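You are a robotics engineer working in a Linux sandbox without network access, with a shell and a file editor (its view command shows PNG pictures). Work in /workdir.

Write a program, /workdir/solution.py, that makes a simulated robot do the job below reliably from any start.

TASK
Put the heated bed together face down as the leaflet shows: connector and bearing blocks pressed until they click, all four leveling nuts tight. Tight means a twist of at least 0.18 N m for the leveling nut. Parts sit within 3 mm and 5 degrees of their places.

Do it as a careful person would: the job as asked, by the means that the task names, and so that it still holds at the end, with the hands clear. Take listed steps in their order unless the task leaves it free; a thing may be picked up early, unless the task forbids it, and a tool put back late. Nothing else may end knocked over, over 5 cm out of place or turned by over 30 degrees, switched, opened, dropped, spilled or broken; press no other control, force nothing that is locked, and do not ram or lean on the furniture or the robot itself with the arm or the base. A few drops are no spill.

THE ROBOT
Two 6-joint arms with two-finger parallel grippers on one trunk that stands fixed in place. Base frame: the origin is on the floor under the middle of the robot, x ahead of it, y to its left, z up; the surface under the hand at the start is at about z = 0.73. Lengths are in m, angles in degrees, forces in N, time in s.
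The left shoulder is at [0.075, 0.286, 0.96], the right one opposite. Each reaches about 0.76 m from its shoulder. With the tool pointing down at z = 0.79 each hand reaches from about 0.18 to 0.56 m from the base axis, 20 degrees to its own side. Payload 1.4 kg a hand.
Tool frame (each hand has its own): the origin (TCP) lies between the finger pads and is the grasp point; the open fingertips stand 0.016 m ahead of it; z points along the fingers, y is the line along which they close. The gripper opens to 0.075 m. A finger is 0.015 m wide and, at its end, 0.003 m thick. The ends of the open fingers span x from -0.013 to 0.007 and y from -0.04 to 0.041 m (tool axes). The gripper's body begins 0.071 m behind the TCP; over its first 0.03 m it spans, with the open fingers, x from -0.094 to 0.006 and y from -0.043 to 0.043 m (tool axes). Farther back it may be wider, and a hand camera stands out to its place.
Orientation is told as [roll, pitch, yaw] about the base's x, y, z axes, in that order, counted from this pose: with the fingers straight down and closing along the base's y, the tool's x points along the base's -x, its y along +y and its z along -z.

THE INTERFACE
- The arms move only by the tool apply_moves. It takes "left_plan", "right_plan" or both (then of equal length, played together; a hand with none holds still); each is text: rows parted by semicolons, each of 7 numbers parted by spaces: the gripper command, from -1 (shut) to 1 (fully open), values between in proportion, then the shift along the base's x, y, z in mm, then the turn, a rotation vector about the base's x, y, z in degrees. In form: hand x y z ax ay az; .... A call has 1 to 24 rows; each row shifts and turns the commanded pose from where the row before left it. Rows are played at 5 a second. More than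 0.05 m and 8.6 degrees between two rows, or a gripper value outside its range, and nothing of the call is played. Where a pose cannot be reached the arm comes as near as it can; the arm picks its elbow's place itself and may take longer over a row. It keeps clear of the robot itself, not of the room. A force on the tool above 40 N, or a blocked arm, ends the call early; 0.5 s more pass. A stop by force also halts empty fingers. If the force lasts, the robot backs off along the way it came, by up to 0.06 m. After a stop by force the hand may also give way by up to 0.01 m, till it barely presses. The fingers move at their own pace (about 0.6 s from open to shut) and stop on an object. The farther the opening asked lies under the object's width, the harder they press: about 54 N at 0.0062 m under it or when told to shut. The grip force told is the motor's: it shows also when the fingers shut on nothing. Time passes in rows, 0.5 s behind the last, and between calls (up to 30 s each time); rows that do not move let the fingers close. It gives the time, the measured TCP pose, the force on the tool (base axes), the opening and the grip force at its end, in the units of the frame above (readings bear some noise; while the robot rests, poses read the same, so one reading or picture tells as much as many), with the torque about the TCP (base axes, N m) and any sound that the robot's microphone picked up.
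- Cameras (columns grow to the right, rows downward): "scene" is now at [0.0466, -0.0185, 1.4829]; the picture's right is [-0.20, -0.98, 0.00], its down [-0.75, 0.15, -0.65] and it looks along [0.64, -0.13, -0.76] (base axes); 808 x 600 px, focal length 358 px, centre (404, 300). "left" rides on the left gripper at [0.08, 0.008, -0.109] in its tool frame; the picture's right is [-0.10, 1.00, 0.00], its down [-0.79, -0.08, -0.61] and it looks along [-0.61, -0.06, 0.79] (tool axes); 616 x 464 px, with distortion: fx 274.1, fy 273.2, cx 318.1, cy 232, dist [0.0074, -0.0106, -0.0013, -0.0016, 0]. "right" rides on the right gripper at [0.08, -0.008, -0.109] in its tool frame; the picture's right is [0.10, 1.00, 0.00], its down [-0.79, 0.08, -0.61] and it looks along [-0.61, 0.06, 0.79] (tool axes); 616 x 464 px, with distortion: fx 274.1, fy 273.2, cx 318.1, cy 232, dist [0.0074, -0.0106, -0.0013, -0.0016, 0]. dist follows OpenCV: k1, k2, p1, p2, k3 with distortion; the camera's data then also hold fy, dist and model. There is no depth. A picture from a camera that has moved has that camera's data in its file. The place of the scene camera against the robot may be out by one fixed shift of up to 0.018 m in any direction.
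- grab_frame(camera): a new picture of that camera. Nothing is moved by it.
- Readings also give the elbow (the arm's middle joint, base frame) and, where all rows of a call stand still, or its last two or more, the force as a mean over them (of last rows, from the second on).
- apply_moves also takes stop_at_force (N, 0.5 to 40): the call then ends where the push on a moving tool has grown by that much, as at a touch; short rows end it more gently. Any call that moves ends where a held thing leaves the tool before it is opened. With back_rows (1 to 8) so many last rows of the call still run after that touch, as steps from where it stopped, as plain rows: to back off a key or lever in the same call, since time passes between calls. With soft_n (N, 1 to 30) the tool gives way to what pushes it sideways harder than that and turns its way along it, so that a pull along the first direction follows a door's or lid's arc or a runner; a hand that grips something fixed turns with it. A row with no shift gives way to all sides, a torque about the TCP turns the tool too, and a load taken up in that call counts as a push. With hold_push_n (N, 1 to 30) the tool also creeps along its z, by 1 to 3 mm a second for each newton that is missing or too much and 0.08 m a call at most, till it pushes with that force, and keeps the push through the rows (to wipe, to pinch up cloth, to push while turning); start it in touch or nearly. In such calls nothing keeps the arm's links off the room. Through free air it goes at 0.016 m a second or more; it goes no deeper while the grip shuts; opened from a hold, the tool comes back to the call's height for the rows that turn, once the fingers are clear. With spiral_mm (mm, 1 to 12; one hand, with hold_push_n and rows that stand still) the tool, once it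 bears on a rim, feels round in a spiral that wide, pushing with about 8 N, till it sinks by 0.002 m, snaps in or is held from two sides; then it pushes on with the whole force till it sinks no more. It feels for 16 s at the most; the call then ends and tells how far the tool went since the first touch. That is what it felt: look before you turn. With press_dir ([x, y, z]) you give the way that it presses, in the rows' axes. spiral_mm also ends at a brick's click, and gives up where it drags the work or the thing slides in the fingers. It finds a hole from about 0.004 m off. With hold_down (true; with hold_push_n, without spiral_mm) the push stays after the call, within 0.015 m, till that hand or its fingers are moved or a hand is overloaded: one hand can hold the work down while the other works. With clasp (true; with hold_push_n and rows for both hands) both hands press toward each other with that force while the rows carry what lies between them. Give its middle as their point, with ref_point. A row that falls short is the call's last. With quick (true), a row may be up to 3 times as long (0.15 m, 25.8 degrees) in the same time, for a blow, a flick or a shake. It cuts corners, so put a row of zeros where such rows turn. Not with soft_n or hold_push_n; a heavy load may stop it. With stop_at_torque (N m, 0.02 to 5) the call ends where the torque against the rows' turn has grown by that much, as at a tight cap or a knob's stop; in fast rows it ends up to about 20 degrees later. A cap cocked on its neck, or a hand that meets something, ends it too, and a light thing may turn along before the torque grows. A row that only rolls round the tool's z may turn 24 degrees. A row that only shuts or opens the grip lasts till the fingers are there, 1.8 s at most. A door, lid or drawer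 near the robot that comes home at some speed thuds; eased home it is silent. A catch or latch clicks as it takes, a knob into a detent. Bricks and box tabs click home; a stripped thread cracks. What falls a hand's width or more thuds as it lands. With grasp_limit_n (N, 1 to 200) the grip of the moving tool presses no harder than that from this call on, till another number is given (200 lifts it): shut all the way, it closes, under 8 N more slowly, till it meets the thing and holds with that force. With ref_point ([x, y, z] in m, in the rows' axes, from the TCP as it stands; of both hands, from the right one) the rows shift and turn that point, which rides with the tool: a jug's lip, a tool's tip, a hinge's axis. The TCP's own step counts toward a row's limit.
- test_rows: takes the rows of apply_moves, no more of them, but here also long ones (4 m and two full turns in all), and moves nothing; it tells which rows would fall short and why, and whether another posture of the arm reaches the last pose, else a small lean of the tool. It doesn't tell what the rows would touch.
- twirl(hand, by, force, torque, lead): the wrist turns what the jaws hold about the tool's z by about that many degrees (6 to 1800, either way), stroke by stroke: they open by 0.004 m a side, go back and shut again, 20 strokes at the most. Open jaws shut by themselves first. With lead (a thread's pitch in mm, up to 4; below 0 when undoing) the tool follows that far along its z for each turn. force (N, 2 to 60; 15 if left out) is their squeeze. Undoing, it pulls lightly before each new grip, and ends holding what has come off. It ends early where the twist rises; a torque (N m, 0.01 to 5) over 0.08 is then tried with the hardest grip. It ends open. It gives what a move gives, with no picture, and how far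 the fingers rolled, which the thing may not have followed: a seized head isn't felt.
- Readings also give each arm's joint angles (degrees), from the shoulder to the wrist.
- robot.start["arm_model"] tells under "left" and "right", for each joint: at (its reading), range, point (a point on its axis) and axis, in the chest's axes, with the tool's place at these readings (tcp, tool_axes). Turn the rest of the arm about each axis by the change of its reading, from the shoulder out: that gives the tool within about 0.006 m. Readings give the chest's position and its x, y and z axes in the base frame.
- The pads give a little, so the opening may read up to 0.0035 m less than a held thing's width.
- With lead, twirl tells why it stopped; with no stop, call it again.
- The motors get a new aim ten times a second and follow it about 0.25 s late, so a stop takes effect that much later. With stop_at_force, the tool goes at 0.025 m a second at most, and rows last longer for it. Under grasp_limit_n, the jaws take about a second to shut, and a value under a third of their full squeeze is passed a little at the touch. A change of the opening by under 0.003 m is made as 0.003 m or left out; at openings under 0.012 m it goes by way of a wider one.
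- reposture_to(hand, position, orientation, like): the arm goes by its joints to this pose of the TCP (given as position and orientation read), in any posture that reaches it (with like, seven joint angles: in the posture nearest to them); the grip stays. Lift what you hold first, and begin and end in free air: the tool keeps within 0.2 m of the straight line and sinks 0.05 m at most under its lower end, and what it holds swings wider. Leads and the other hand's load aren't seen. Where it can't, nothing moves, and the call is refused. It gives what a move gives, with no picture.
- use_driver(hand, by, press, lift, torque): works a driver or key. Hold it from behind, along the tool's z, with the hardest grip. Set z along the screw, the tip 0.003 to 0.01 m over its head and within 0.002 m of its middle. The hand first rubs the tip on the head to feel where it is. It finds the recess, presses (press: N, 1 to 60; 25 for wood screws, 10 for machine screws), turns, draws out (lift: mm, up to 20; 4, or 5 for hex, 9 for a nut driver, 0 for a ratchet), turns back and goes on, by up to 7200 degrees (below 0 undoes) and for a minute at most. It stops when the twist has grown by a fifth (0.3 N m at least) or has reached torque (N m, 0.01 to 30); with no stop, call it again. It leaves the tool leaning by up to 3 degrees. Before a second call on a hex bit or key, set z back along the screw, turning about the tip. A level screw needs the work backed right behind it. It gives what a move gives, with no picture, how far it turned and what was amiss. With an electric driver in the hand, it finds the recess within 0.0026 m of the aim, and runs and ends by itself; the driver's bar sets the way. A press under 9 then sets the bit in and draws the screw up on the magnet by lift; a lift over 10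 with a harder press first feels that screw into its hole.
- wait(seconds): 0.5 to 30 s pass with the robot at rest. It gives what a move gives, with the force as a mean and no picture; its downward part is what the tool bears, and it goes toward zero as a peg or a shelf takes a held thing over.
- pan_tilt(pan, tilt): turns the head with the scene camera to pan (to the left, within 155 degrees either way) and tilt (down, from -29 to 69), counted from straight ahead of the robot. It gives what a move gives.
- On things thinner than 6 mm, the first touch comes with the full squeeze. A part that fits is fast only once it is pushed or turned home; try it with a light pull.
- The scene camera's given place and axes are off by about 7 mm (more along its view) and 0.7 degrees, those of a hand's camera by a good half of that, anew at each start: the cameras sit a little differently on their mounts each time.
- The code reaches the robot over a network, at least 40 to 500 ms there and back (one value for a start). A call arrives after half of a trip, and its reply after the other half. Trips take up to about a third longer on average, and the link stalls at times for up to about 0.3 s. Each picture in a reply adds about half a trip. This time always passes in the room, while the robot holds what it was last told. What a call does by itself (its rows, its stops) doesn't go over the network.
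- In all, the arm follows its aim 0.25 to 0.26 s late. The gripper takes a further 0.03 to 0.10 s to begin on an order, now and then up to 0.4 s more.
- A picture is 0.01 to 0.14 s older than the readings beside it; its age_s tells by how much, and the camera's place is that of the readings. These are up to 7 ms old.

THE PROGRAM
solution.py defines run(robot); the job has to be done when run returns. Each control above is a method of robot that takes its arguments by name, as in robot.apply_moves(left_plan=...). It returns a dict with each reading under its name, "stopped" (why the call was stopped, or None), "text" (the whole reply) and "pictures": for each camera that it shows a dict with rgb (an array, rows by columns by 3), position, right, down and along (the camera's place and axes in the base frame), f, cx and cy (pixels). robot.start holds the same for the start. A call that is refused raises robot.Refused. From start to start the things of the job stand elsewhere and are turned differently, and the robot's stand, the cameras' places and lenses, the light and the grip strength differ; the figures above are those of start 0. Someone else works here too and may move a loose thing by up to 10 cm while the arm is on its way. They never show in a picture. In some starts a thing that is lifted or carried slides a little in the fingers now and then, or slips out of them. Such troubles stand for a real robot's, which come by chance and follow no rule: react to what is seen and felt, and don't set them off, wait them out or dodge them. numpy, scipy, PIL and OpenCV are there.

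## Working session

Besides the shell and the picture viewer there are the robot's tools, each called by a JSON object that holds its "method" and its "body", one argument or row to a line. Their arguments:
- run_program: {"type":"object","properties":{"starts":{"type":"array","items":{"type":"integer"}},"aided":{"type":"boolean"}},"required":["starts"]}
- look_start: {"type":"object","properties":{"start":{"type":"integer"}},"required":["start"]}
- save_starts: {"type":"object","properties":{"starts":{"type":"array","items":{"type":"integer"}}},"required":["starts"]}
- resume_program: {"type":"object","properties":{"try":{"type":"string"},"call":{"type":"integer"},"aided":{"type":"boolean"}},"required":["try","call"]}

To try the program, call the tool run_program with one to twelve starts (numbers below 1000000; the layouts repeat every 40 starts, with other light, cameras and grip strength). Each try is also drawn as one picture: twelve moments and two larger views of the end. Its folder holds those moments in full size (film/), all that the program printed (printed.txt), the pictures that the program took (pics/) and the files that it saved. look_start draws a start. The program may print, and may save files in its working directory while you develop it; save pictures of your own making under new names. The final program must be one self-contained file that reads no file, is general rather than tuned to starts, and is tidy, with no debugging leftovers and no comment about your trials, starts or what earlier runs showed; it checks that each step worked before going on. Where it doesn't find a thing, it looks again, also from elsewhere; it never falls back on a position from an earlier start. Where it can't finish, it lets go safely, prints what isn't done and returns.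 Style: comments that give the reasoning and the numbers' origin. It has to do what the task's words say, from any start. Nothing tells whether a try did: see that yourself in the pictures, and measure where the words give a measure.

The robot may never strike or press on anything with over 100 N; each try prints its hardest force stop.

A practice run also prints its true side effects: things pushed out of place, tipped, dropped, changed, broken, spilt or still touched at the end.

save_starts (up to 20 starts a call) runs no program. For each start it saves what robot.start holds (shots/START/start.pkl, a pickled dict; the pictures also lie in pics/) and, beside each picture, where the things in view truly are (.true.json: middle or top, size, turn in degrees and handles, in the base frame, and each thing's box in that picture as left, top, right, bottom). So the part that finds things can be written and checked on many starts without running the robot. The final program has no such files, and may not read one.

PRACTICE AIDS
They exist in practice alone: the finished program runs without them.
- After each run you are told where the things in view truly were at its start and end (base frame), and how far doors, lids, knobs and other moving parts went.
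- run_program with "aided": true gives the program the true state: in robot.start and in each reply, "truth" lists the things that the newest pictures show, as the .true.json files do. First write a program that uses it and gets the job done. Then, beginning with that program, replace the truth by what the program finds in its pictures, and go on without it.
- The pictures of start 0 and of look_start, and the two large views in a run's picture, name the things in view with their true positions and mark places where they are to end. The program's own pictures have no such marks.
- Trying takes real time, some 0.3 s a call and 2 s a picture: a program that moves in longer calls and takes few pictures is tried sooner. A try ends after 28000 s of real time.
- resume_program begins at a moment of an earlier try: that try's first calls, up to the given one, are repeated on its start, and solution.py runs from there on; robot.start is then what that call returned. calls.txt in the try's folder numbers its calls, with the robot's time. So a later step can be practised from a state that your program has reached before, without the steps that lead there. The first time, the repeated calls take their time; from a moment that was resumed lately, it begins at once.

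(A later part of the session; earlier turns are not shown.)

```bash
cd /workdir; cat src/85_nuts.py src/90_job.py
```

```text
# ---------------------------------------------------------------------------
# The nuts: six turns of 0.8 mm, then tight. The tool's roll axis passes 44 mm
# beside the fingertips, so a turn of the upright hand takes the whole arm along,
# whose friction drags the plate about. Tilted by 15 degrees, the wrist stays over
# the nut, and only its soft joints move.
# ---------------------------------------------------------------------------

NUT_WIDTH, STROKE_OPENING, THREAD_LENGTH = 38 * MM, 48 * MM, START_HEIGHTS[NUT]
TIGHT = 0.30  # N m over the wrist's own friction; the task asks 0.18, and the reading is good to about 0.05


def turn_about(arm, centre, angle, drop, **options):
    """Turns the tool about the vertical through the centre, lowering it at once by drop, as far as the arm
    reaches. False if it was stopped."""
    start, way = arm.tool(), [arm.q]
    for t in eased(int(abs(angle) / rad(6.7)) + 1):
        q = arm.solve(shifted(turned(start, rot_z(angle * t), centre), -drop * min(1, 4 * t) * UP), -RESERVE)
        if q is None:
            break
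        way.append(q)
    return arm.glide(way[1:] or way, **options)


def fit_nut(hold, seat):
    """Onto the stud's tip, and a first turn in the grip that carried it, so that it stays when that opens."""
    start_on(hold, seat, feel_top(hold, seat, 9), 2.7, 1.6, (0.6, 1.5, 30))
    arm, centre = hold.arm, (hold.cell.plate @ seat)[:3, 3]
    turns = -rad(np.arange(0, 46, 5))
    rooms = Terrain(hold.cell.things()).room([turned(arm.tool(), rot_z(a), centre) for a in turns], NUT_WIDTH)
    turn_about(arm, centre, turns[max(np.cumprod(rooms > MM).sum() - 1, 0)], 3 * MM)


class Spanner:
    """A hand that works a mounted nut by strokes, each from the azimuth first down to last."""

    def __init__(self, cell, nut):
        self.cell, self.nut, self.terrain = cell, nut, Terrain(cell.things())
        best = (np.inf,)
        for arm, tilt in itertools.product(cell.arms.values(), rad([12, 17, 22, 27, 33])):
            azimuths = bearing(arm, self.seat) + rad(np.arange(-150, 151, 5))
            tools = np.array([self.tool(azimuth, tilt, 0) for azimuth in azimuths])
            room = self.terrain.room(tools, STROKE_OPENING)
            costs = np.where(room > 1.5 * MM, posture_costs(arm, tools) + 2 * np.exp(-room / (3 * MM)), np.inf)
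            for last, n in itertools.product(range(len(costs)), range(6, 38, 2)):
                if last + n < len(costs):
                    cost = costs[last:last + n + 1].max() + 60 / n + ((tilt - rad(16)) / rad(12)) ** 2
                    best = min(best, (cost, arm, tilt, azimuths[last + n], azimuths[last]), key=lambda b: b[0])
        if not np.isfinite(best[0]):
            raise Trouble("no hand has room to turn the leveling nut")
        _, self.arm, self.tilt, self.first, self.last = best
        self.friction = []  # the twist that was read at the ends of free strokes
        P('  spanner', self.arm.side, best[0], 'tilt', deg(self.tilt), 'az', deg(self.first - bearing(self.arm, self.seat)), deg(self.last - bearing(self.arm, self.seat)))  #D

    @property
    def seat(self):
        return apply(self.cell.plate, self.nut.pose[:3, 3])

    def tool(self, azimuth, tilt=None, height=None):
        """The fingertips reach 3.5 mm past the middle of the nut's rim, and a little less far the more the hand is
        tilted, which keeps their corners off the carriage."""
        tilt, height = tilt or self.tilt, self.nut.raised if height is None else height
        R = tool_axes(azimuth, tilt)
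        return pose(R, self.seat + (height + 7.7 * MM + max(tilt - rad(17), 0) * 8 * MM) * UP - 12.5 * MM * R[:, 2])

    def azimuth(self):
        ahead = heading(self.arm.tool() @ pose(POINTING_DOWN))
        middle = (self.first + self.last) / 2
        return middle + (ahead - middle + np.pi) % (2 * np.pi) - np.pi

    def look(self):
        """Measures the plate, which a stroke may have pushed, and how high the nut still is."""
        cell, nut = self.cell, self.nut
        cell.gauge.loosen(1.5 * MM, rad(1.5))
        view = cell.look(self.arm, at_plate=True)
        seat = cell.plate @ nut.pose
        sight = Sight(view, NUT, cell.assembly(but=nut))
        expected = shifted(seat, nut.raised * UP)
        T, score = refine([sight], expected, spread((0.3, 0.3, 1), 0.5), reaches=(6, 4, 3, 2, 1.5))
        P('  nut', self.arm.reply['time'], score, view.on_plate, mmdeg(difference(T, seat)), 'gap', mmdeg(self.arm.gap(self.tool(self.azimuth()), TCP))[:3], truth_gap(cell, Part(NUT, seat))); shot(view, NUT, T, f'{score:.2f} {view.on_plate}')  #D
        if score < (0.25 if view.on_plate else 0.5):
            raise Trouble("the leveling nut or the plate is not where it should be")
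        nut.raised = float(np.clip(T[2, 3] - seat[2, 3], 0, THREAD_LENGTH + MM))

    def approach(self, azimuth):
        self.cell.use(self.arm).set_opening(STROKE_OPENING, 12)
        hover_over(self.arm, self.terrain, self.tool(azimuth), STROKE_OPENING, 14 * MM)
        self.look()
        descend(self.arm, self.tool(azimuth), 4 * MM)

    def grip_at(self, azimuth, squeeze):
        """Goes round the nut with open fingers, and takes hold of it."""
        arm, start = self.arm, self.azimuth()
        arm.anchor(arm.q)  # long turns leave the robot's command a few tenths of a mm off each time
        shares = eased(int(abs(azimuth - start) / rad(7)) + 1)
        arm.glide([arm.reach(self.tool(start + (azimuth - start) * t)) for t in shares])
        self.look()
        arm.aim(self.tool(azimuth), TCP, (2 * MM, rad(3), rad(15)), (-1 * MM, 1.5 * MM), 4)
        arm.set_opening(0, squeeze)
        if not grips_it(arm, NUT_WIDTH):
            raise Trouble("the fingers did not get hold of the leveling nut")

    def stroke(self):
        """Turns the nut on in a light grip. False if it met resistance."""
        arm = self.arm
        self.grip_at(self.first, 12)
        free = turn_about(arm, self.seat, self.last - self.azimuth(), 1.5 * MM, stop_at_torque=0.12)
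        P('  stroke', free, deg(self.azimuth() - self.last), arm.reading('force'), arm.reading('wrist_torque'))  #D
        if free:
            self.friction.append(arm.reading("wrist_torque")[2])
        arm.set_opening(STROKE_OPENING)
        return free

    def undo(self):
        """A stroke the other way, for a nut that has begun askew."""
        self.grip_at(self.last, FIRM)
        turn_about(self.arm, self.seat, self.first - self.azimuth(), 0)
        self.arm.set_opening(STROKE_OPENING)

    def tighten(self):
        """Turns on, bearing down with 10 N so that the plate does not turn along, until the twist is enough.
        That rises by about 0.012 N m a degree, and no step goes over half the way. False if the stroke ends first."""
        arm, friction = self.arm, np.clip(np.median(self.friction or [0.1]), 0.04, 0.12)
        self.look()
        settle(arm, self.tool(self.azimuth()))
        arm.set_opening(0, FIRM)
        start, angle, tight = arm.tool(), rad(8), 0
        down, end = arm.strain(-10 * UP, apply(inverse(start), self.seat)), self.azimuth() - self.last + rad(10)
        while tight < 2 and angle < end:  # a single reading may be noise
            q = arm.solve(turned(start, rot_z(-angle), self.seat), -RESERVE)
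            if q is None or not arm.play([q + down] * 2) or not grips_it(arm, NUT_WIDTH):
                break
            P('  twist', deg(angle), deg(difference(arm.tool(), start)[5]), arm.reading('force'), arm.reading('wrist_torque'), friction)  #D
            lacking = friction + TIGHT - arm.reading("wrist_torque")[2]
            tight += lacking < 0
            angle += rad(np.clip(lacking / 0.03, 2, 8))
        arm.play([arm.q + down / 2, arm.q])
        arm.set_opening(STROKE_OPENING, 12)
        return tight == 2


def screw_down(cell, nut):
    spanner, binds = Spanner(cell, nut), 0
    spanner.approach(spanner.first)
    for _ in range(int(12 * 2 * np.pi / (spanner.first - spanner.last))):  # twice the turns that the thread takes
        if spanner.stroke():
            binds = 0
            continue
        binds += 1
        rise(spanner.arm, 20 * MM)
        spanner.approach(spanner.first)
        if nut.raised < THREAD_LENGTH / 2 and spanner.tighten():
            nut.raised, nut.tight = 0.0, True
            rise(spanner.arm, 35 * MM)
            cell.gauge.loosen(2 * MM, rad(2))
            return
        if nut.raised > THREAD_LENGTH / 2 and binds % 3 == 0:
            spanner.undo()
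            spanner.undo()
    raise Trouble("the leveling nut does not get tight")


# ---------------------------------------------------------------------------
# The job, in the leaflet's order.
# ---------------------------------------------------------------------------

class Step:
    """One part and its seat on the plate (mm). lowest: how far below or above that the hand has to have room."""

    def __init__(self, kind, place, fit, lowest=0):
        self.kind, self.seat, self.fit, self.lowest = kind, pose(p=np.array(place) * MM), fit, lowest * MM

    def part(self, cell):
        there = (part for part in cell.mounted if norm((part.pose - self.seat)[:3, 3]) < MM)
        return next((part for part in there if part.kind is self.kind), None)

    def done(self, cell):
        return self.part(cell) is not None and self.part(cell).tight


STEPS = [Step(RELIEF, (*STUDS[0], 0), fit_relief),
         Step(CONNECTOR, (*SOCKET, 0), fit_connector, -2),
         Step(SHORT_SPACER, (*STUDS[0], 5), fit_spacer),
         *(Step(TALL_SPACER, (*stud, 0), fit_spacer) for stud in STUDS[1:]),
         Step(CARRIAGE, (0, 0, 18), fit_carriage),
         *(Step(BLOCK, (x, 0, 22), fit_block, -2) for x in (-22, 22)),
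         *(Step(NUT, (*stud, 22), fit_nut, 3) for stud in STUDS)]
SNAPPING, UNDER_CARRIAGE = (CONNECTOR, BLOCK), (RELIEF, SHORT_SPACER, TALL_SPACER)


def choose_carry(cell, step):
    """Of the loose parts of this kind the nearest that can go straight to the seat, else the cheapest.
    If other parts keep the hands from all of them, one of those is put aside."""
    seat, options = cell.plate @ step.seat, []
    goals = twins(step.kind, shifted(seat, step.lowest * UP))
    parts = sorted((p for p in cell.loose if p.kind is step.kind), key=lambda p: norm(p.centre - seat[:3, 3]))
    for part in parts:
        with contextlib.suppress(Trouble):
            options.append((part, next_carry(cell, part, goals)))
            if options[-1][1].final and not options[-1][1].bold:
                return options[-1]
    if options:
        return min(options, key=lambda option: option[1].cost)
    for part in parts:
        others = sorted((p for p in cell.loose if p is not part), key=lambda p: norm(p.centre - part.centre))
        things = cell.furniture() + cell.assembly()
        for other in others[::-1] if within_grasp(cell, part, things, True) else ():
            if within_grasp(cell, part, things + [(other.kind.shape, other.pose)], True):
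                things.append((other.kind.shape, other.pose))
                continue
            with contextlib.suppress(Trouble):
                return other, next_carry(cell, other, reserved=[(PLATE, pose(p=p.centre)) for p in (part, other)])
    raise Trouble(f"no grip brings the {step.kind.name} to its place" if parts else f"no {step.kind.name} is found")


def hemmed_in(cell, plate):
    """The loose parts that no hand could take any more when their turn comes, with the plate at this pose."""
    def built_before(kind):
        last = max(i for i, step in enumerate(STEPS) if step.kind is kind)
        return [(PLATE, plate)] + [(step.kind.shape, plate @ step.seat) for step in STEPS[:last]]

    return [part for part in cell.loose if not within_grasp(cell, part, cell.furniture() + built_before(part.kind))
            and within_grasp(cell, part, cell.furniture(), True)]


def make_room(cell):
    """Brings the bare plate near, having put aside the parts that it would run into or shut off."""
    stuck = []
    for _ in range(14):
        goal = better_place(cell, stuck)
        way = [cell.plate] if goal is None else swept(cell, goal)
        parts = ([] if goal is None else in_the_way(cell, goal)) + hemmed_in(cell, way[-1])
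        parts = [part for part in dict.fromkeys(parts) if part not in stuck and part.kind is not CARRIAGE]
        reserved = [(PLATE, T) for T in way] + [(step.kind.shape, way[-1] @ step.seat) for step in STEPS]
        if parts:
            try:
                carry = next_carry(cell, parts[0], reserved=reserved)
            except Trouble:
                stuck.append(parts[0])
                continue
            P('===== aside', parts[0].kind.name, carry.cost, carry.arm.side, parts[0].centre * 1e3, carry.goal[:3, 3] * 1e3)  #D
            set_down(take(cell, parts[0], carry), carry.goal)
        elif goal is None:
            return
        else:
            drag_plate(cell, goal)


def check_underneath(cell, views):
    """The relief and the spacers sit loose, so that they may have been taken off again meanwhile."""
    gone = [part for part in cell.mounted if part.kind in UNDER_CARRIAGE and has_gone(cell, part, views)]
    cell.mounted = [part for part in cell.mounted if part not in gone]
    if gone:
        raise Trouble(f"the {gone[0].kind.name} has left its place")


def uncover(cell):
    """Takes the carriage back to its rails if it is on, as a part below it has to be put on anew."""
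    for part in [part for part in cell.mounted if part.kind is CARRIAGE]:
        cell.mounted.remove(part)
        cell.loose.append(Part(CARRIAGE, cell.plate @ part.pose))
    for part in [part for part in cell.loose if part.kind is CARRIAGE and norm(part.centre - cell.plate[:3, 3]) < 0.05]:
        carry = next_carry(cell, part, twins(CARRIAGE, cell.fixtures[0][1]))
        set_down(take(cell, part, carry), carry.goal)


def mount(cell, step):
    if step.kind in UNDER_CARRIAGE:
        uncover(cell)
    if step.kind is CARRIAGE:
        check_underneath(cell, [])
    for _ in range(6):
        part, carry = choose_carry(cell, step)
        P('=====', carry.arm.reply['time'], part.kind.name, 'final' * carry.final, 'cost', carry.cost, carry.arm.side, 'from', part.centre * 1e3, deg(angle_between(part.pose[:3, 2], UP)), 'to', carry.goal[:3, 3] * 1e3, deg(angle_between(carry.goal[:3, 2], UP)), 'tilts', *[deg(angle_between((T @ carry.tool)[:3, 2], -UP)) for T in (carry.start, carry.goal)], carry.tool[:3, 3] * 1e3, carry.width * 1e3, deg(carry.arm.joints(carry.goal @ carry.tool)).round())  #D
        planned_on = cell.plate
        hold = take(cell, part, carry)
        if carry.final:
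            cell.begun.add(STEPS.index(step))
            seat = shifted(inverse(planned_on) @ carry.goal, -step.lowest * UP)
            return put_on(hold, seat, step.fit)
        set_down(hold, carry.goal)
    raise Trouble(f"the {step.kind.name} cannot be got into a grip that suits its place")


def do(cell, step):
    part = step.part(cell) or mount(cell, step)
    if part.kind is NUT:
        screw_down(cell, part)
    elif part.kind in SNAPPING:
        if not part.tight:
            press_home(cell, part)
    else:
        views = [cell.look(cell.working, at_plate=True)]
        if part.kind is CARRIAGE:
            check_underneath(cell, views)
        if not in_place(cell, part, views):
            raise Trouble(f"the {part.kind.name} did not stay in its place")
        part.tight = True


def free_hand(cell):
    """Gets the working hand clear. What it holds goes back to where it was taken from."""
    arm, hold = cell.working, cell.hold
    if arm is None:
        return
    if hold and grips_it(arm, hold.carry.width):
        rise(arm, 40 * MM)
        set_down(hold, hold.carry.start)
    cell.hold = None
    if arm.grip < -0.9:
        arm.set_opening(arm.opening + 12 * MM)
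    rise(arm, 40 * MM)


def take_stock(cell):
    """After a mishap nothing is taken for granted: plate, mounted parts and loose parts are all looked at."""
    free_hand(cell)
    cell.check_plate()
    for step in (STEPS[i] for i in sorted(cell.begun)):
        part = step.part(cell)
        if part is None:  # one that is missing may have slipped out of the fingers right into its place
            part = seated(step.kind, step.seat)
            if missing(cell, step.kind) and in_place(cell, part):
                cell.mounted.append(part)
            continue
        fast = part.kind in START_HEIGHTS and part.raised < START_HEIGHTS[part.kind] / 2
        hidden = part.kind in UNDER_CARRIAGE and not any(other.kind is CARRIAGE for other in cell.loose)
        if not fast and not hidden and not in_place(cell, part):
            cell.mounted.remove(part)
    survey(cell)


def assemble(cell):
    """Does whichever step comes first of those not done. A step may fail eight times before the job is given up."""
    failures, fresh = collections.Counter(), False
    while True:
        if "pop" in cell.sounds and cell.hold is None:  # something has come loose, and the sound does not tell what
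            cell.sounds.clear()
            for part in cell.mounted:
                if part.kind in SNAPPING:
                    part.raised, part.tight, fresh = START_HEIGHTS[part.kind], False, False
        step = next((step for step in STEPS if not step.done(cell)), None)
        try:
            if not cell.calibrated:
                cell.calibrate()
                survey(cell)
            elif not fresh:
                take_stock(cell)
            fresh = True
            for part in [part for part in cell.loose if too_far(cell, part)]:
                rake(cell, part)
            if not cell.mounted:
                make_room(cell)
            step = next((step for step in STEPS if not step.done(cell)), None)
            if step is None:
                return
            checkpoint(cell, f'{STEPS.index(step):02d}')  #D
            do(cell, step)
        except (Trouble, cell.robot.Refused) as trouble:
            P('TROUBLE', trouble, cell.working and cell.working.reply['time'], where(trouble))  #D
            failures[step] += 1
            if failures[step] > 8:
                raise Trouble(str(trouble)) from trouble
            if cell.working:
                cell.mishaps.append((cell.working, cell.working.tool()))
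            fresh = False


def run(robot):
    cell = Cell(robot)
    try:
        assemble(cell)
    except Trouble as trouble:
        print(f"Stopped, because {trouble}.")
        with contextlib.suppress(Trouble, robot.Refused):
            free_hand(cell)
    for arm in cell.arms.values():
        with contextlib.suppress(Trouble, robot.Refused):
            park(arm)
    left = collections.Counter(step.kind.name for step in STEPS if not step.done(cell))
    undone = ", ".join(f"{n} x {name}" for name, n in left.items())
    print(f"Not done: {undone}." if left else "The heated bed is together.")
```

```bash
cd /workdir; cat src/60_cell.py src/65_survey.py src/50_moves.py
```

```text
# ---------------------------------------------------------------------------
# The work place: what is where, and looking.
# ---------------------------------------------------------------------------

class Cell:
    def __init__(self, robot):
        self.robot = robot
        self.sounds = []     # all snaps and pops so far
        self.arms = {side: Arm(robot, side, self.sounds) for side in SIDES}
        self.gauge = self.board = self.working = None
        self.calibrated = False
        self.hold = None     # the part in a hand
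        self.loose = []      # the parts that lie about
        self.doubtful = []   # those of them that have to be looked at anew
        self.mounted = []    # the parts that are in place, with their poses on the plate
        self.begun = set()   # the numbers of the steps for which a part has been brought to the plate
        self.fixtures = []   # (shape, pose) of what else is in the way
        self.mishaps = []    # (arm, its tool's pose) at which something has gone wrong

    @property
    def plate(self):
        return self.gauge.plate

    def assembly(self, but=None):
        return [(PLATE, self.plate)] + [(p.kind.shape, self.plate @ p.pose) for p in self.mounted if p is not but]

    def furniture(self):
        return [(BOARD, self.board), (LEAFLET, self.board)] + self.fixtures

    def things(self, but=None):
        """(shape, pose) of all that is on the table."""
        loose = [(part.kind.shape, part.pose) for part in self.loose if part is not but]
        return self.furniture() + self.assembly() + loose

    def nearer_arm(self, point):
        return self.arms["left" if point[1] > 0 else "right"]

    def use(self, arm):
        park(self.arms[SIDES[1 - SIDES.index(arm.side)]])
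        self.working = arm
        return arm

    def grab(self, camera):
        reply = self.robot.grab_frame(camera=camera)
        self.sounds += heard(reply)
        return View(reply["pictures"][camera])

    def scene(self):
        for arm in self.arms.values():
            park(arm)
        return self.grab("scene")

    def snap(self, arm):
        """A hand camera's picture, posed by the arm's model, with the hand's own outline marked."""
        view = self.grab(arm.side)
        view.arm, view.state, view.opening = arm, arm.state(), arm.opening
        self.mark_hand(view)
        return view

    def mark_hand(self, view):
        view.pose = view.arm.camera(view.state)
        view.hand = inverse(view.pose) @ view.arm.tool(view.state)
        view.free[3:-3, 3:-3] = 1
        for side in (1, -1):
            view.cover(apply(view.tool, finger(view.opening, side) * MM), 3 if view.arm.calibrated else 14)
        view.cover(apply(view.tool, np.array(list(itertools.product((-94, 8), (-45, 45), (-58, -75)))) * MM), 6)

    def spot_plate(self):
        """The plate's rough pose from the scene camera, which looks other ways if the plate does not show."""
        for pan, tilt in ((0, 60), (15, 50), (-15, 68)):
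            self.robot.pan_tilt(pan=pan, tilt=tilt)
            view = self.scene()
            T, contrast = search_plate(view)
            if contrast > 0.35:
                if self.board is None:
                    self.note_board([view])
                return T @ pose(rot_z(socket_side(view, T).argmax() * np.pi / 2))
        raise Trouble("the bed plate is not to be seen")

    def note_board(self, views):
        self.board = find_board(views)
        for arm in self.arms.values():
            arm.obstacles = [(ARM_STAND, np.eye(4)), (LEAFLET, inverse(self.board))]

    def settle_socket(self, views):
        scores = sum(socket_side(view, self.plate) for view in views)
        self.gauge.plate = self.plate @ pose(rot_z(scores.argmax() * np.pi / 2))

    def gauge_poses(self, arm):
        """Joints from which the plate is in view, drawn so that they differ as much as working poses do."""
        random, centre, out = np.random.default_rng(1), self.plate[:3, 3], []
        camera = View(self.robot.start["pictures"][arm.side])
        for _ in range(3000):
            turn, tilt, lean = rad(random.uniform((-80, -25, -25), (80, 35, 25)))
            place = np.r_[centre[:2] + random.uniform((-0.36, -0.33), (0.0, 0.33)), random.uniform(0.85, 0.95)]
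            T = pose(tool_axes(bearing(arm, place) + turn, tilt, lean), place)
            camera.pose = T @ arm.mount
            pixel = camera.project(centre)
            if 130 < pixel[0] < 490 and 60 < pixel[1] < 215 and norm(camera.eye - centre) < 0.4:
                q, points = arm.solve(T, rad(3)), hand_points(T)
                if q is not None and points[:, 2].min() > SAFE_Z + 0.02 and not crowded(arm, points, 45 * MM):
                    out.append(q)
        return out

    def calibrate(self):
        """Shows each camera the plate from nine poses, each as unlike the earlier ones as can be."""
        self.gauge, views = Gauge(self.arms, self.spot_plate()), []
        for arm in self.arms.values():
            poses, visited, good = np.array(self.gauge_poses(self.use(arm))), [], 0
            while good < 9:
                if len(visited) > 16 or not len(poses):
                    raise Trouble(f"the {arm.side} camera does not see the plate well enough")
                weights = (2, 1, 1, 1.5, 1.5, 0.7)  # for how far each joint ranges
                apart = [np.linalg.norm((poses - q) * weights, axis=1) for q in visited]
                worth = np.min(apart, axis=0) if visited else -np.linalg.norm(poses - poses.mean(0), axis=1) * 5
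                visited.append(poses[(worth - 0.15 * np.abs(poses - arm.q).max(1)).argmax()])
                travel(arm, visited[-1])
                views.append(self.snap(arm))
                good += bool(self.gauge.update(arm, views[-1]))
            arm.calibrated = True
        # The first pictures were weighed about a poor guess, so all are gone through once more.
        self.gauge.forget()
        for view in views:
            self.mark_hand(view)
            self.gauge.update(view.arm, view)
        for view in views:
            self.mark_hand(view)
        self.settle_socket(views)
        with contextlib.suppress(Trouble):  # else the board stays where the scene camera has seen it
            self.note_board(views)
        self.calibrated = True

    def look(self, arm, held=(), **options):
        """A picture from where the arm is; the plate, if in view, sets it and the arm's model right.
        held: (shape, pose) of what is in the hand."""
        view = self.snap(arm)
        covers = [(PLATE, pose(p=-2 * MM * UP))] + [(part.kind.shape, part.pose) for part in self.mounted]
        covers += [(shape, inverse(self.plate) @ T) for shape, T in held]
        carriage = next((part.pose for part in self.mounted if part.kind is CARRIAGE), None)
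        view.on_plate = self.gauge.update(arm, view, covers, carriage, **options)
        return view

    def look_at(self, arm, points, earlier=(), distance=0.0):
        """A picture of a point, or of at least a third of several, from a side that the earlier pictures did not
        take: a close one, or from that distance one of all around."""
        points = np.reshape(points, (-1, 3))
        point = points.mean(0)
        screens = [(shape, T) for shape, T in self.assembly() if shape.distance(apply(inverse(T), [point]))[0] > 4 * MM]

        def cost(option):
            q, eye = option[0], option[1][:3, 3]
            apart = min([angle_between(eye - point, view.eye - point) for view in earlier] + [rad(50)])
            hidden = max(3 * covered(points, eye, screens).mean() - 2, 0)
            slant = abs(angle_between(eye - point, UP) - rad(20 if distance else 35))
            return norm(eye - point) + 0.1 * slant - 0.3 * apart + 0.03 * norm(q - arm.q) + 0.3 * hidden

        for aside in rad([22, 8] if distance else [8, 28]):
            options = viewpoints(arm, point, aside, distance)
            if options:
                travel(self.use(arm), min(options, key=cost)[0])
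                if arm.opening < 30 * MM:  # the fingers would hide too much
                    arm.set_opening(60 * MM)
                return self.look(arm)
        raise Trouble(f"the {arm.side} camera cannot be brought near {point.round(2)}")

    def check_plate(self):
        """Makes sure where the plate lies, even if it has been moved far."""
        for shift, turn in ((3, 3), (12, 8), (12, 3)):
            anew = (shift, turn) == (12, 3)
            if anew:
                T = self.spot_plate()
                quarters = round((heading(self.plate) - heading(T)) / (np.pi / 2))
                self.gauge.plate = T @ pose(rot_z(quarters * np.pi / 2))
            self.gauge.loosen(shift * MM, rad(turn))
            views, centre = [], self.plate[:3, 3]
            for _ in range(2):
                views.append(self.look_at(self.nearer_arm(centre), centre, views, 0.26))
            if all(view.on_plate for view in views):
                if anew and not self.mounted:
                    self.settle_socket(views)
                return
        raise Trouble("the bed plate is not to be made out")


# ---------------------------------------------------------------------------
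# Keeping track of the loose parts, which may also be dropped or moved by others.
# ---------------------------------------------------------------------------

FITS = 0.38  # a part's edges match with 0.5 to 1, anything else with under 0.2


def missing(cell, kind):
    return kind.count - sum(part.kind is kind for part in cell.loose + cell.mounted)


def known_parts(cell):
    return cell.loose + [Part(part.kind, cell.plate @ part.pose) for part in cell.mounted]


def examine(cell, kind, point, thorough=False):
    """Looks closely at the point from two sides. If that leaves a doubt, or with thorough shows nothing, also from
    a third. A part of this kind that is there is entered among the loose ones and returned."""
    arm = cell.nearer_arm(point)
    blockers = [(shape, T) for shape, T in cell.assembly() if norm(T[:3, 3] - point) < shape.radius + 0.06]
    views = [cell.look_at(arm, point)]
    for last in (False, True):
        views.append(cell.look_at(arm, point, views))
        T, score, clear = fit_part(kind, views, cell.board, point, blockers, last)
        part = Part(kind, T)
        P('examine', kind.name, last, score, point * 1e3, part.centre * 1e3, 'tilt', deg(angle_between(T[:3, 2], UP)), truth_gap(cell, part)); shot(views[-1], kind, T, f'ex {score:.2f}')  #D
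        if any(p.kind is kind and norm(p.centre - part.centre) < max(10 * MM, 1.3 * kind.spot * (p not in cell.loose))
               for p in known_parts(cell)):  # it is one that is known already
            return None
        if score > FITS and (last or (clear and score > FITS + 0.1)):
            cell.loose.append(part)
            if kind is CARRIAGE and not cell.fixtures:
                cell.fixtures.append((RAILS, T))
            return part
        if score < 0.22 and not thorough:
            break
    return None


def overview(cell, attempt):
    """Three wide pictures of each half of the board and what lies round it; at each attempt from elsewhere."""
    random, views = np.random.default_rng(attempt), []
    for out, arm in zip((-1, 1), cell.arms.values()):
        for x, y in ((0.08, -0.14), (0.31, -0.13), (0.2, 0.08)):
            point = apply(cell.board, np.r_[(out * x, y) + random.uniform(-0.06, 0.06, 2) * (attempt > 0), 0])
            point[0] = max(point[0], 0.28)
            if viewpoints(arm, point, rad(22), 0.3):
                views.append(cell.look_at(arm, point, distance=0.3))
    for view, part in itertools.product(views, cell.mounted):
        if part.kind is not CARRIAGE:  # being higher than the table, they would show as spots beside their places
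            view.cover(apply(cell.plate @ part.pose, part.kind.shape.corners), 2)
    return views


def survey(cell, attempts=2):
    """Brings the list of loose parts up to date. Parts that still show where they were are taken as unmoved."""
    for attempt in range(len(cell.mishaps), len(cell.mishaps) + attempts):
        kinds = [kind for kind in KINDS if sum(part.kind is kind for part in cell.mounted) < kind.count]
        found = spots(overview(cell, attempt), cell.board, kinds) if kinds else {}
        for kind, candidates in found.items():
            places = [point for _, point in candidates]
            P('spots', kind.name, [(round(float(s), 2), *(p[:2] * 1e3).round().astype(int).tolist()) for s, p in candidates[:kind.count + 2]])  #D
            for part in [part for part in cell.loose if part.kind is kind]:
                if part in cell.doubtful or all(norm((point - part.centre)[:2]) > 15 * MM for point in places):
                    cell.loose.remove(part)
                    places.insert(0, part.centre)
            misses = []
            for point in places:
                taken = [p for p in known_parts(cell) if norm((p.centre - point)[:2]) < (p.kind.spot or 0.02) + 5 * MM]
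                if missing(cell, kind) and len(misses) < 4 and not taken:
                    if all(norm(point - other) > 10 * MM for other in misses):
                        if not examine(cell, kind, point, thorough=attempt > 0):
                            misses.append(point)
        cell.doubtful = []
        if not any(missing(cell, kind) for kind in KINDS):
            return


# ---------------------------------------------------------------------------
# Getting about. One arm works at a time while the other waits at its side.
# ---------------------------------------------------------------------------

# The assembly's top is at 0.795; nothing else on the table is as tall.
SAFE_Z = 0.812
# The plate that carries both arms: it reaches 0.16 m ahead, at a height of 0.89 m.
ARM_STAND = Shape([(0, 160, -450, 450, 730, 905)], step=100)


def tool_axes(azimuth, tilt, lean=0.0):
    """Fingers down with the camera looking towards azimuth, then tilted that way, then leaned sideways."""
    return rot_z(azimuth) @ rot_y(-tilt) @ rot_x(lean) @ POINTING_DOWN


def bearing(arm, point):
    return math.atan2(point[1] - ARM_BASE[arm.side][1], point[0] - ARM_BASE[arm.side][0])


def hand_points(T, opening=FULL_OPENING):
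    return apply(T, gripper_points(round(opening / MM))[0])


def crowded(arm, points, margin=25 * MM):
    return any(shape.distance(apply(T, points)).min() < margin for shape, T in arm.obstacles)


def eased(n):
    """n shares of a way that begins and ends gently."""
    t = np.arange(1, n + 1) / n
    return 0.5 * t + 0.5 * t * t * (3 - 2 * t)


def straight(arm, goal, step=8 * MM, **options):
    """Takes the tool along a straight way, by about that step a row."""
    start = arm.tool()
    gap = difference(goal, start)
    n = int(max(norm(gap[:3]) / step, norm(gap[3:]) / rad(6))) + 1
    return arm.glide([arm.reach(moved(start, gap * t)) for t in eased(n)], **options)


def upwards(arm, q, height, step):
    """The joints on the way straight up from q; where the reach ends, the shoulder alone does the rest."""
    start, way = arm.tool(arm.state(q)), [q]
    for t in eased(int(height / step) + 1):
        above = arm.solve(shifted(start, height * t * UP), -1.2 * RESERVE)
        if above is None:
            left = start[2, 3] + height * t - arm.tool(arm.state(way[-1]))[2, 3]
            above = way[-1] + np.eye(6)[1] * left / jacobian(arm.side, way[-1])[2, 1]
        way.append(above)
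    return way[1:]


def rise(arm, height):
    arm.glide(upwards(arm, arm.q, height, 8 * MM))


def travel(arm, q, load=np.zeros((0, 3)), exact=False):
    """Goes to these joints over the top of everything. load: the corners of what is held, in the tool's axes.
    exact: fine work follows, which even a small shift of the robot's command would spoil."""
    points = np.vstack([gripper_points(round(arm.opening / MM))[0], load])

    def lifted(q, z):
        """The shoulder is drawn back until the hand is high and clear enough, which no reach can hinder."""
        for _ in range(6):
            T = arm.tool(arm.state(q))
            world = apply(T, points)
            short = max(z - world[:, 2].min(), 0.02 * crowded(arm, world))
            if short < 2 * MM:
                break
            q = q - np.eye(6)[1] * short / max(0.2, norm((T[:3, 3] - ARM_BASE[arm.side])[:2]))
        return q

    def risen(q):
        """The way straight up from these joints to the safe height."""
        height = SAFE_Z - apply(arm.tool(arm.state(q)), points)[:, 2].min()
        return [q] + (upwards(arm, q, height, 15 * MM) if height > 4 * MM else [])

    up, down = risen(arm.q), risen(q)[::-1]
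    gap = down[0] - up[-1]
    shift = difference(chain(arm.side, down[0])[0], chain(arm.side, up[-1])[0])
    n = int(max(np.abs(gap).max() / rad(6), norm(shift[:3]) / 0.03, norm(shift[3:]) / rad(6))) + 1
    across = [lifted(up[-1] + gap * t, SAFE_Z) for t in eased(n)]
    if not arm.glide(up[1:] + across + down[1:] + [q], free=True):
        raise Trouble(f"the {arm.side} arm was stopped on its way: {arm.reply['stopped']}")
    if (exact or arm.adrift or (np.abs(arm.q - q) > 1.5 * LAG + rad(0.5)).any()) and not arm.anchor(q):
        arm.anchor(arm.q)
        if exact:
            raise Trouble(f"the {arm.side} hand would come too near the robot")


def park(arm):
    """Beside the table's near corner, out of the scene camera's way and of the other arm's."""
    out = 1 if arm.side == "left" else -1
    q = arm.reach(pose(tool_axes(out * rad(15), 0), (0.29, out * 0.43, 0.96)))
    if np.abs(q - arm.q).max() > rad(5):
        travel(arm, q)


def viewpoints(arm, point, aside, least):
    """Joints and camera poses that show the point from the safe height and at least that far off, by the angle
    aside clear of the fingertips."""
    out = []
    for turn, tilt in itertools.product(rad(np.arange(-75, 76, 25)), rad(np.arange(-24, 41, 8))):
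        T = pose(tool_axes(bearing(arm, point) + turn, tilt))
        eye = (T @ arm.mount)[:3, 3]
        ray = rot(T[:3, 1] * aside) @ unit(-eye)
        nearest = (SAFE_Z + 2 * MM - hand_points(T)[:, 2].min() + eye[2] - point[2]) / max(-ray[2], 0.05)
        for distance in max(nearest, least) + np.array([0, 0.04, 0.09]):
            there = shifted(T, point - distance * ray - eye)
            q = arm.solve(there)
            if distance < 0.45 and q is not None and not crowded(arm, hand_points(there)):
                out.append((q, there @ arm.mount))
                break
    return out
```

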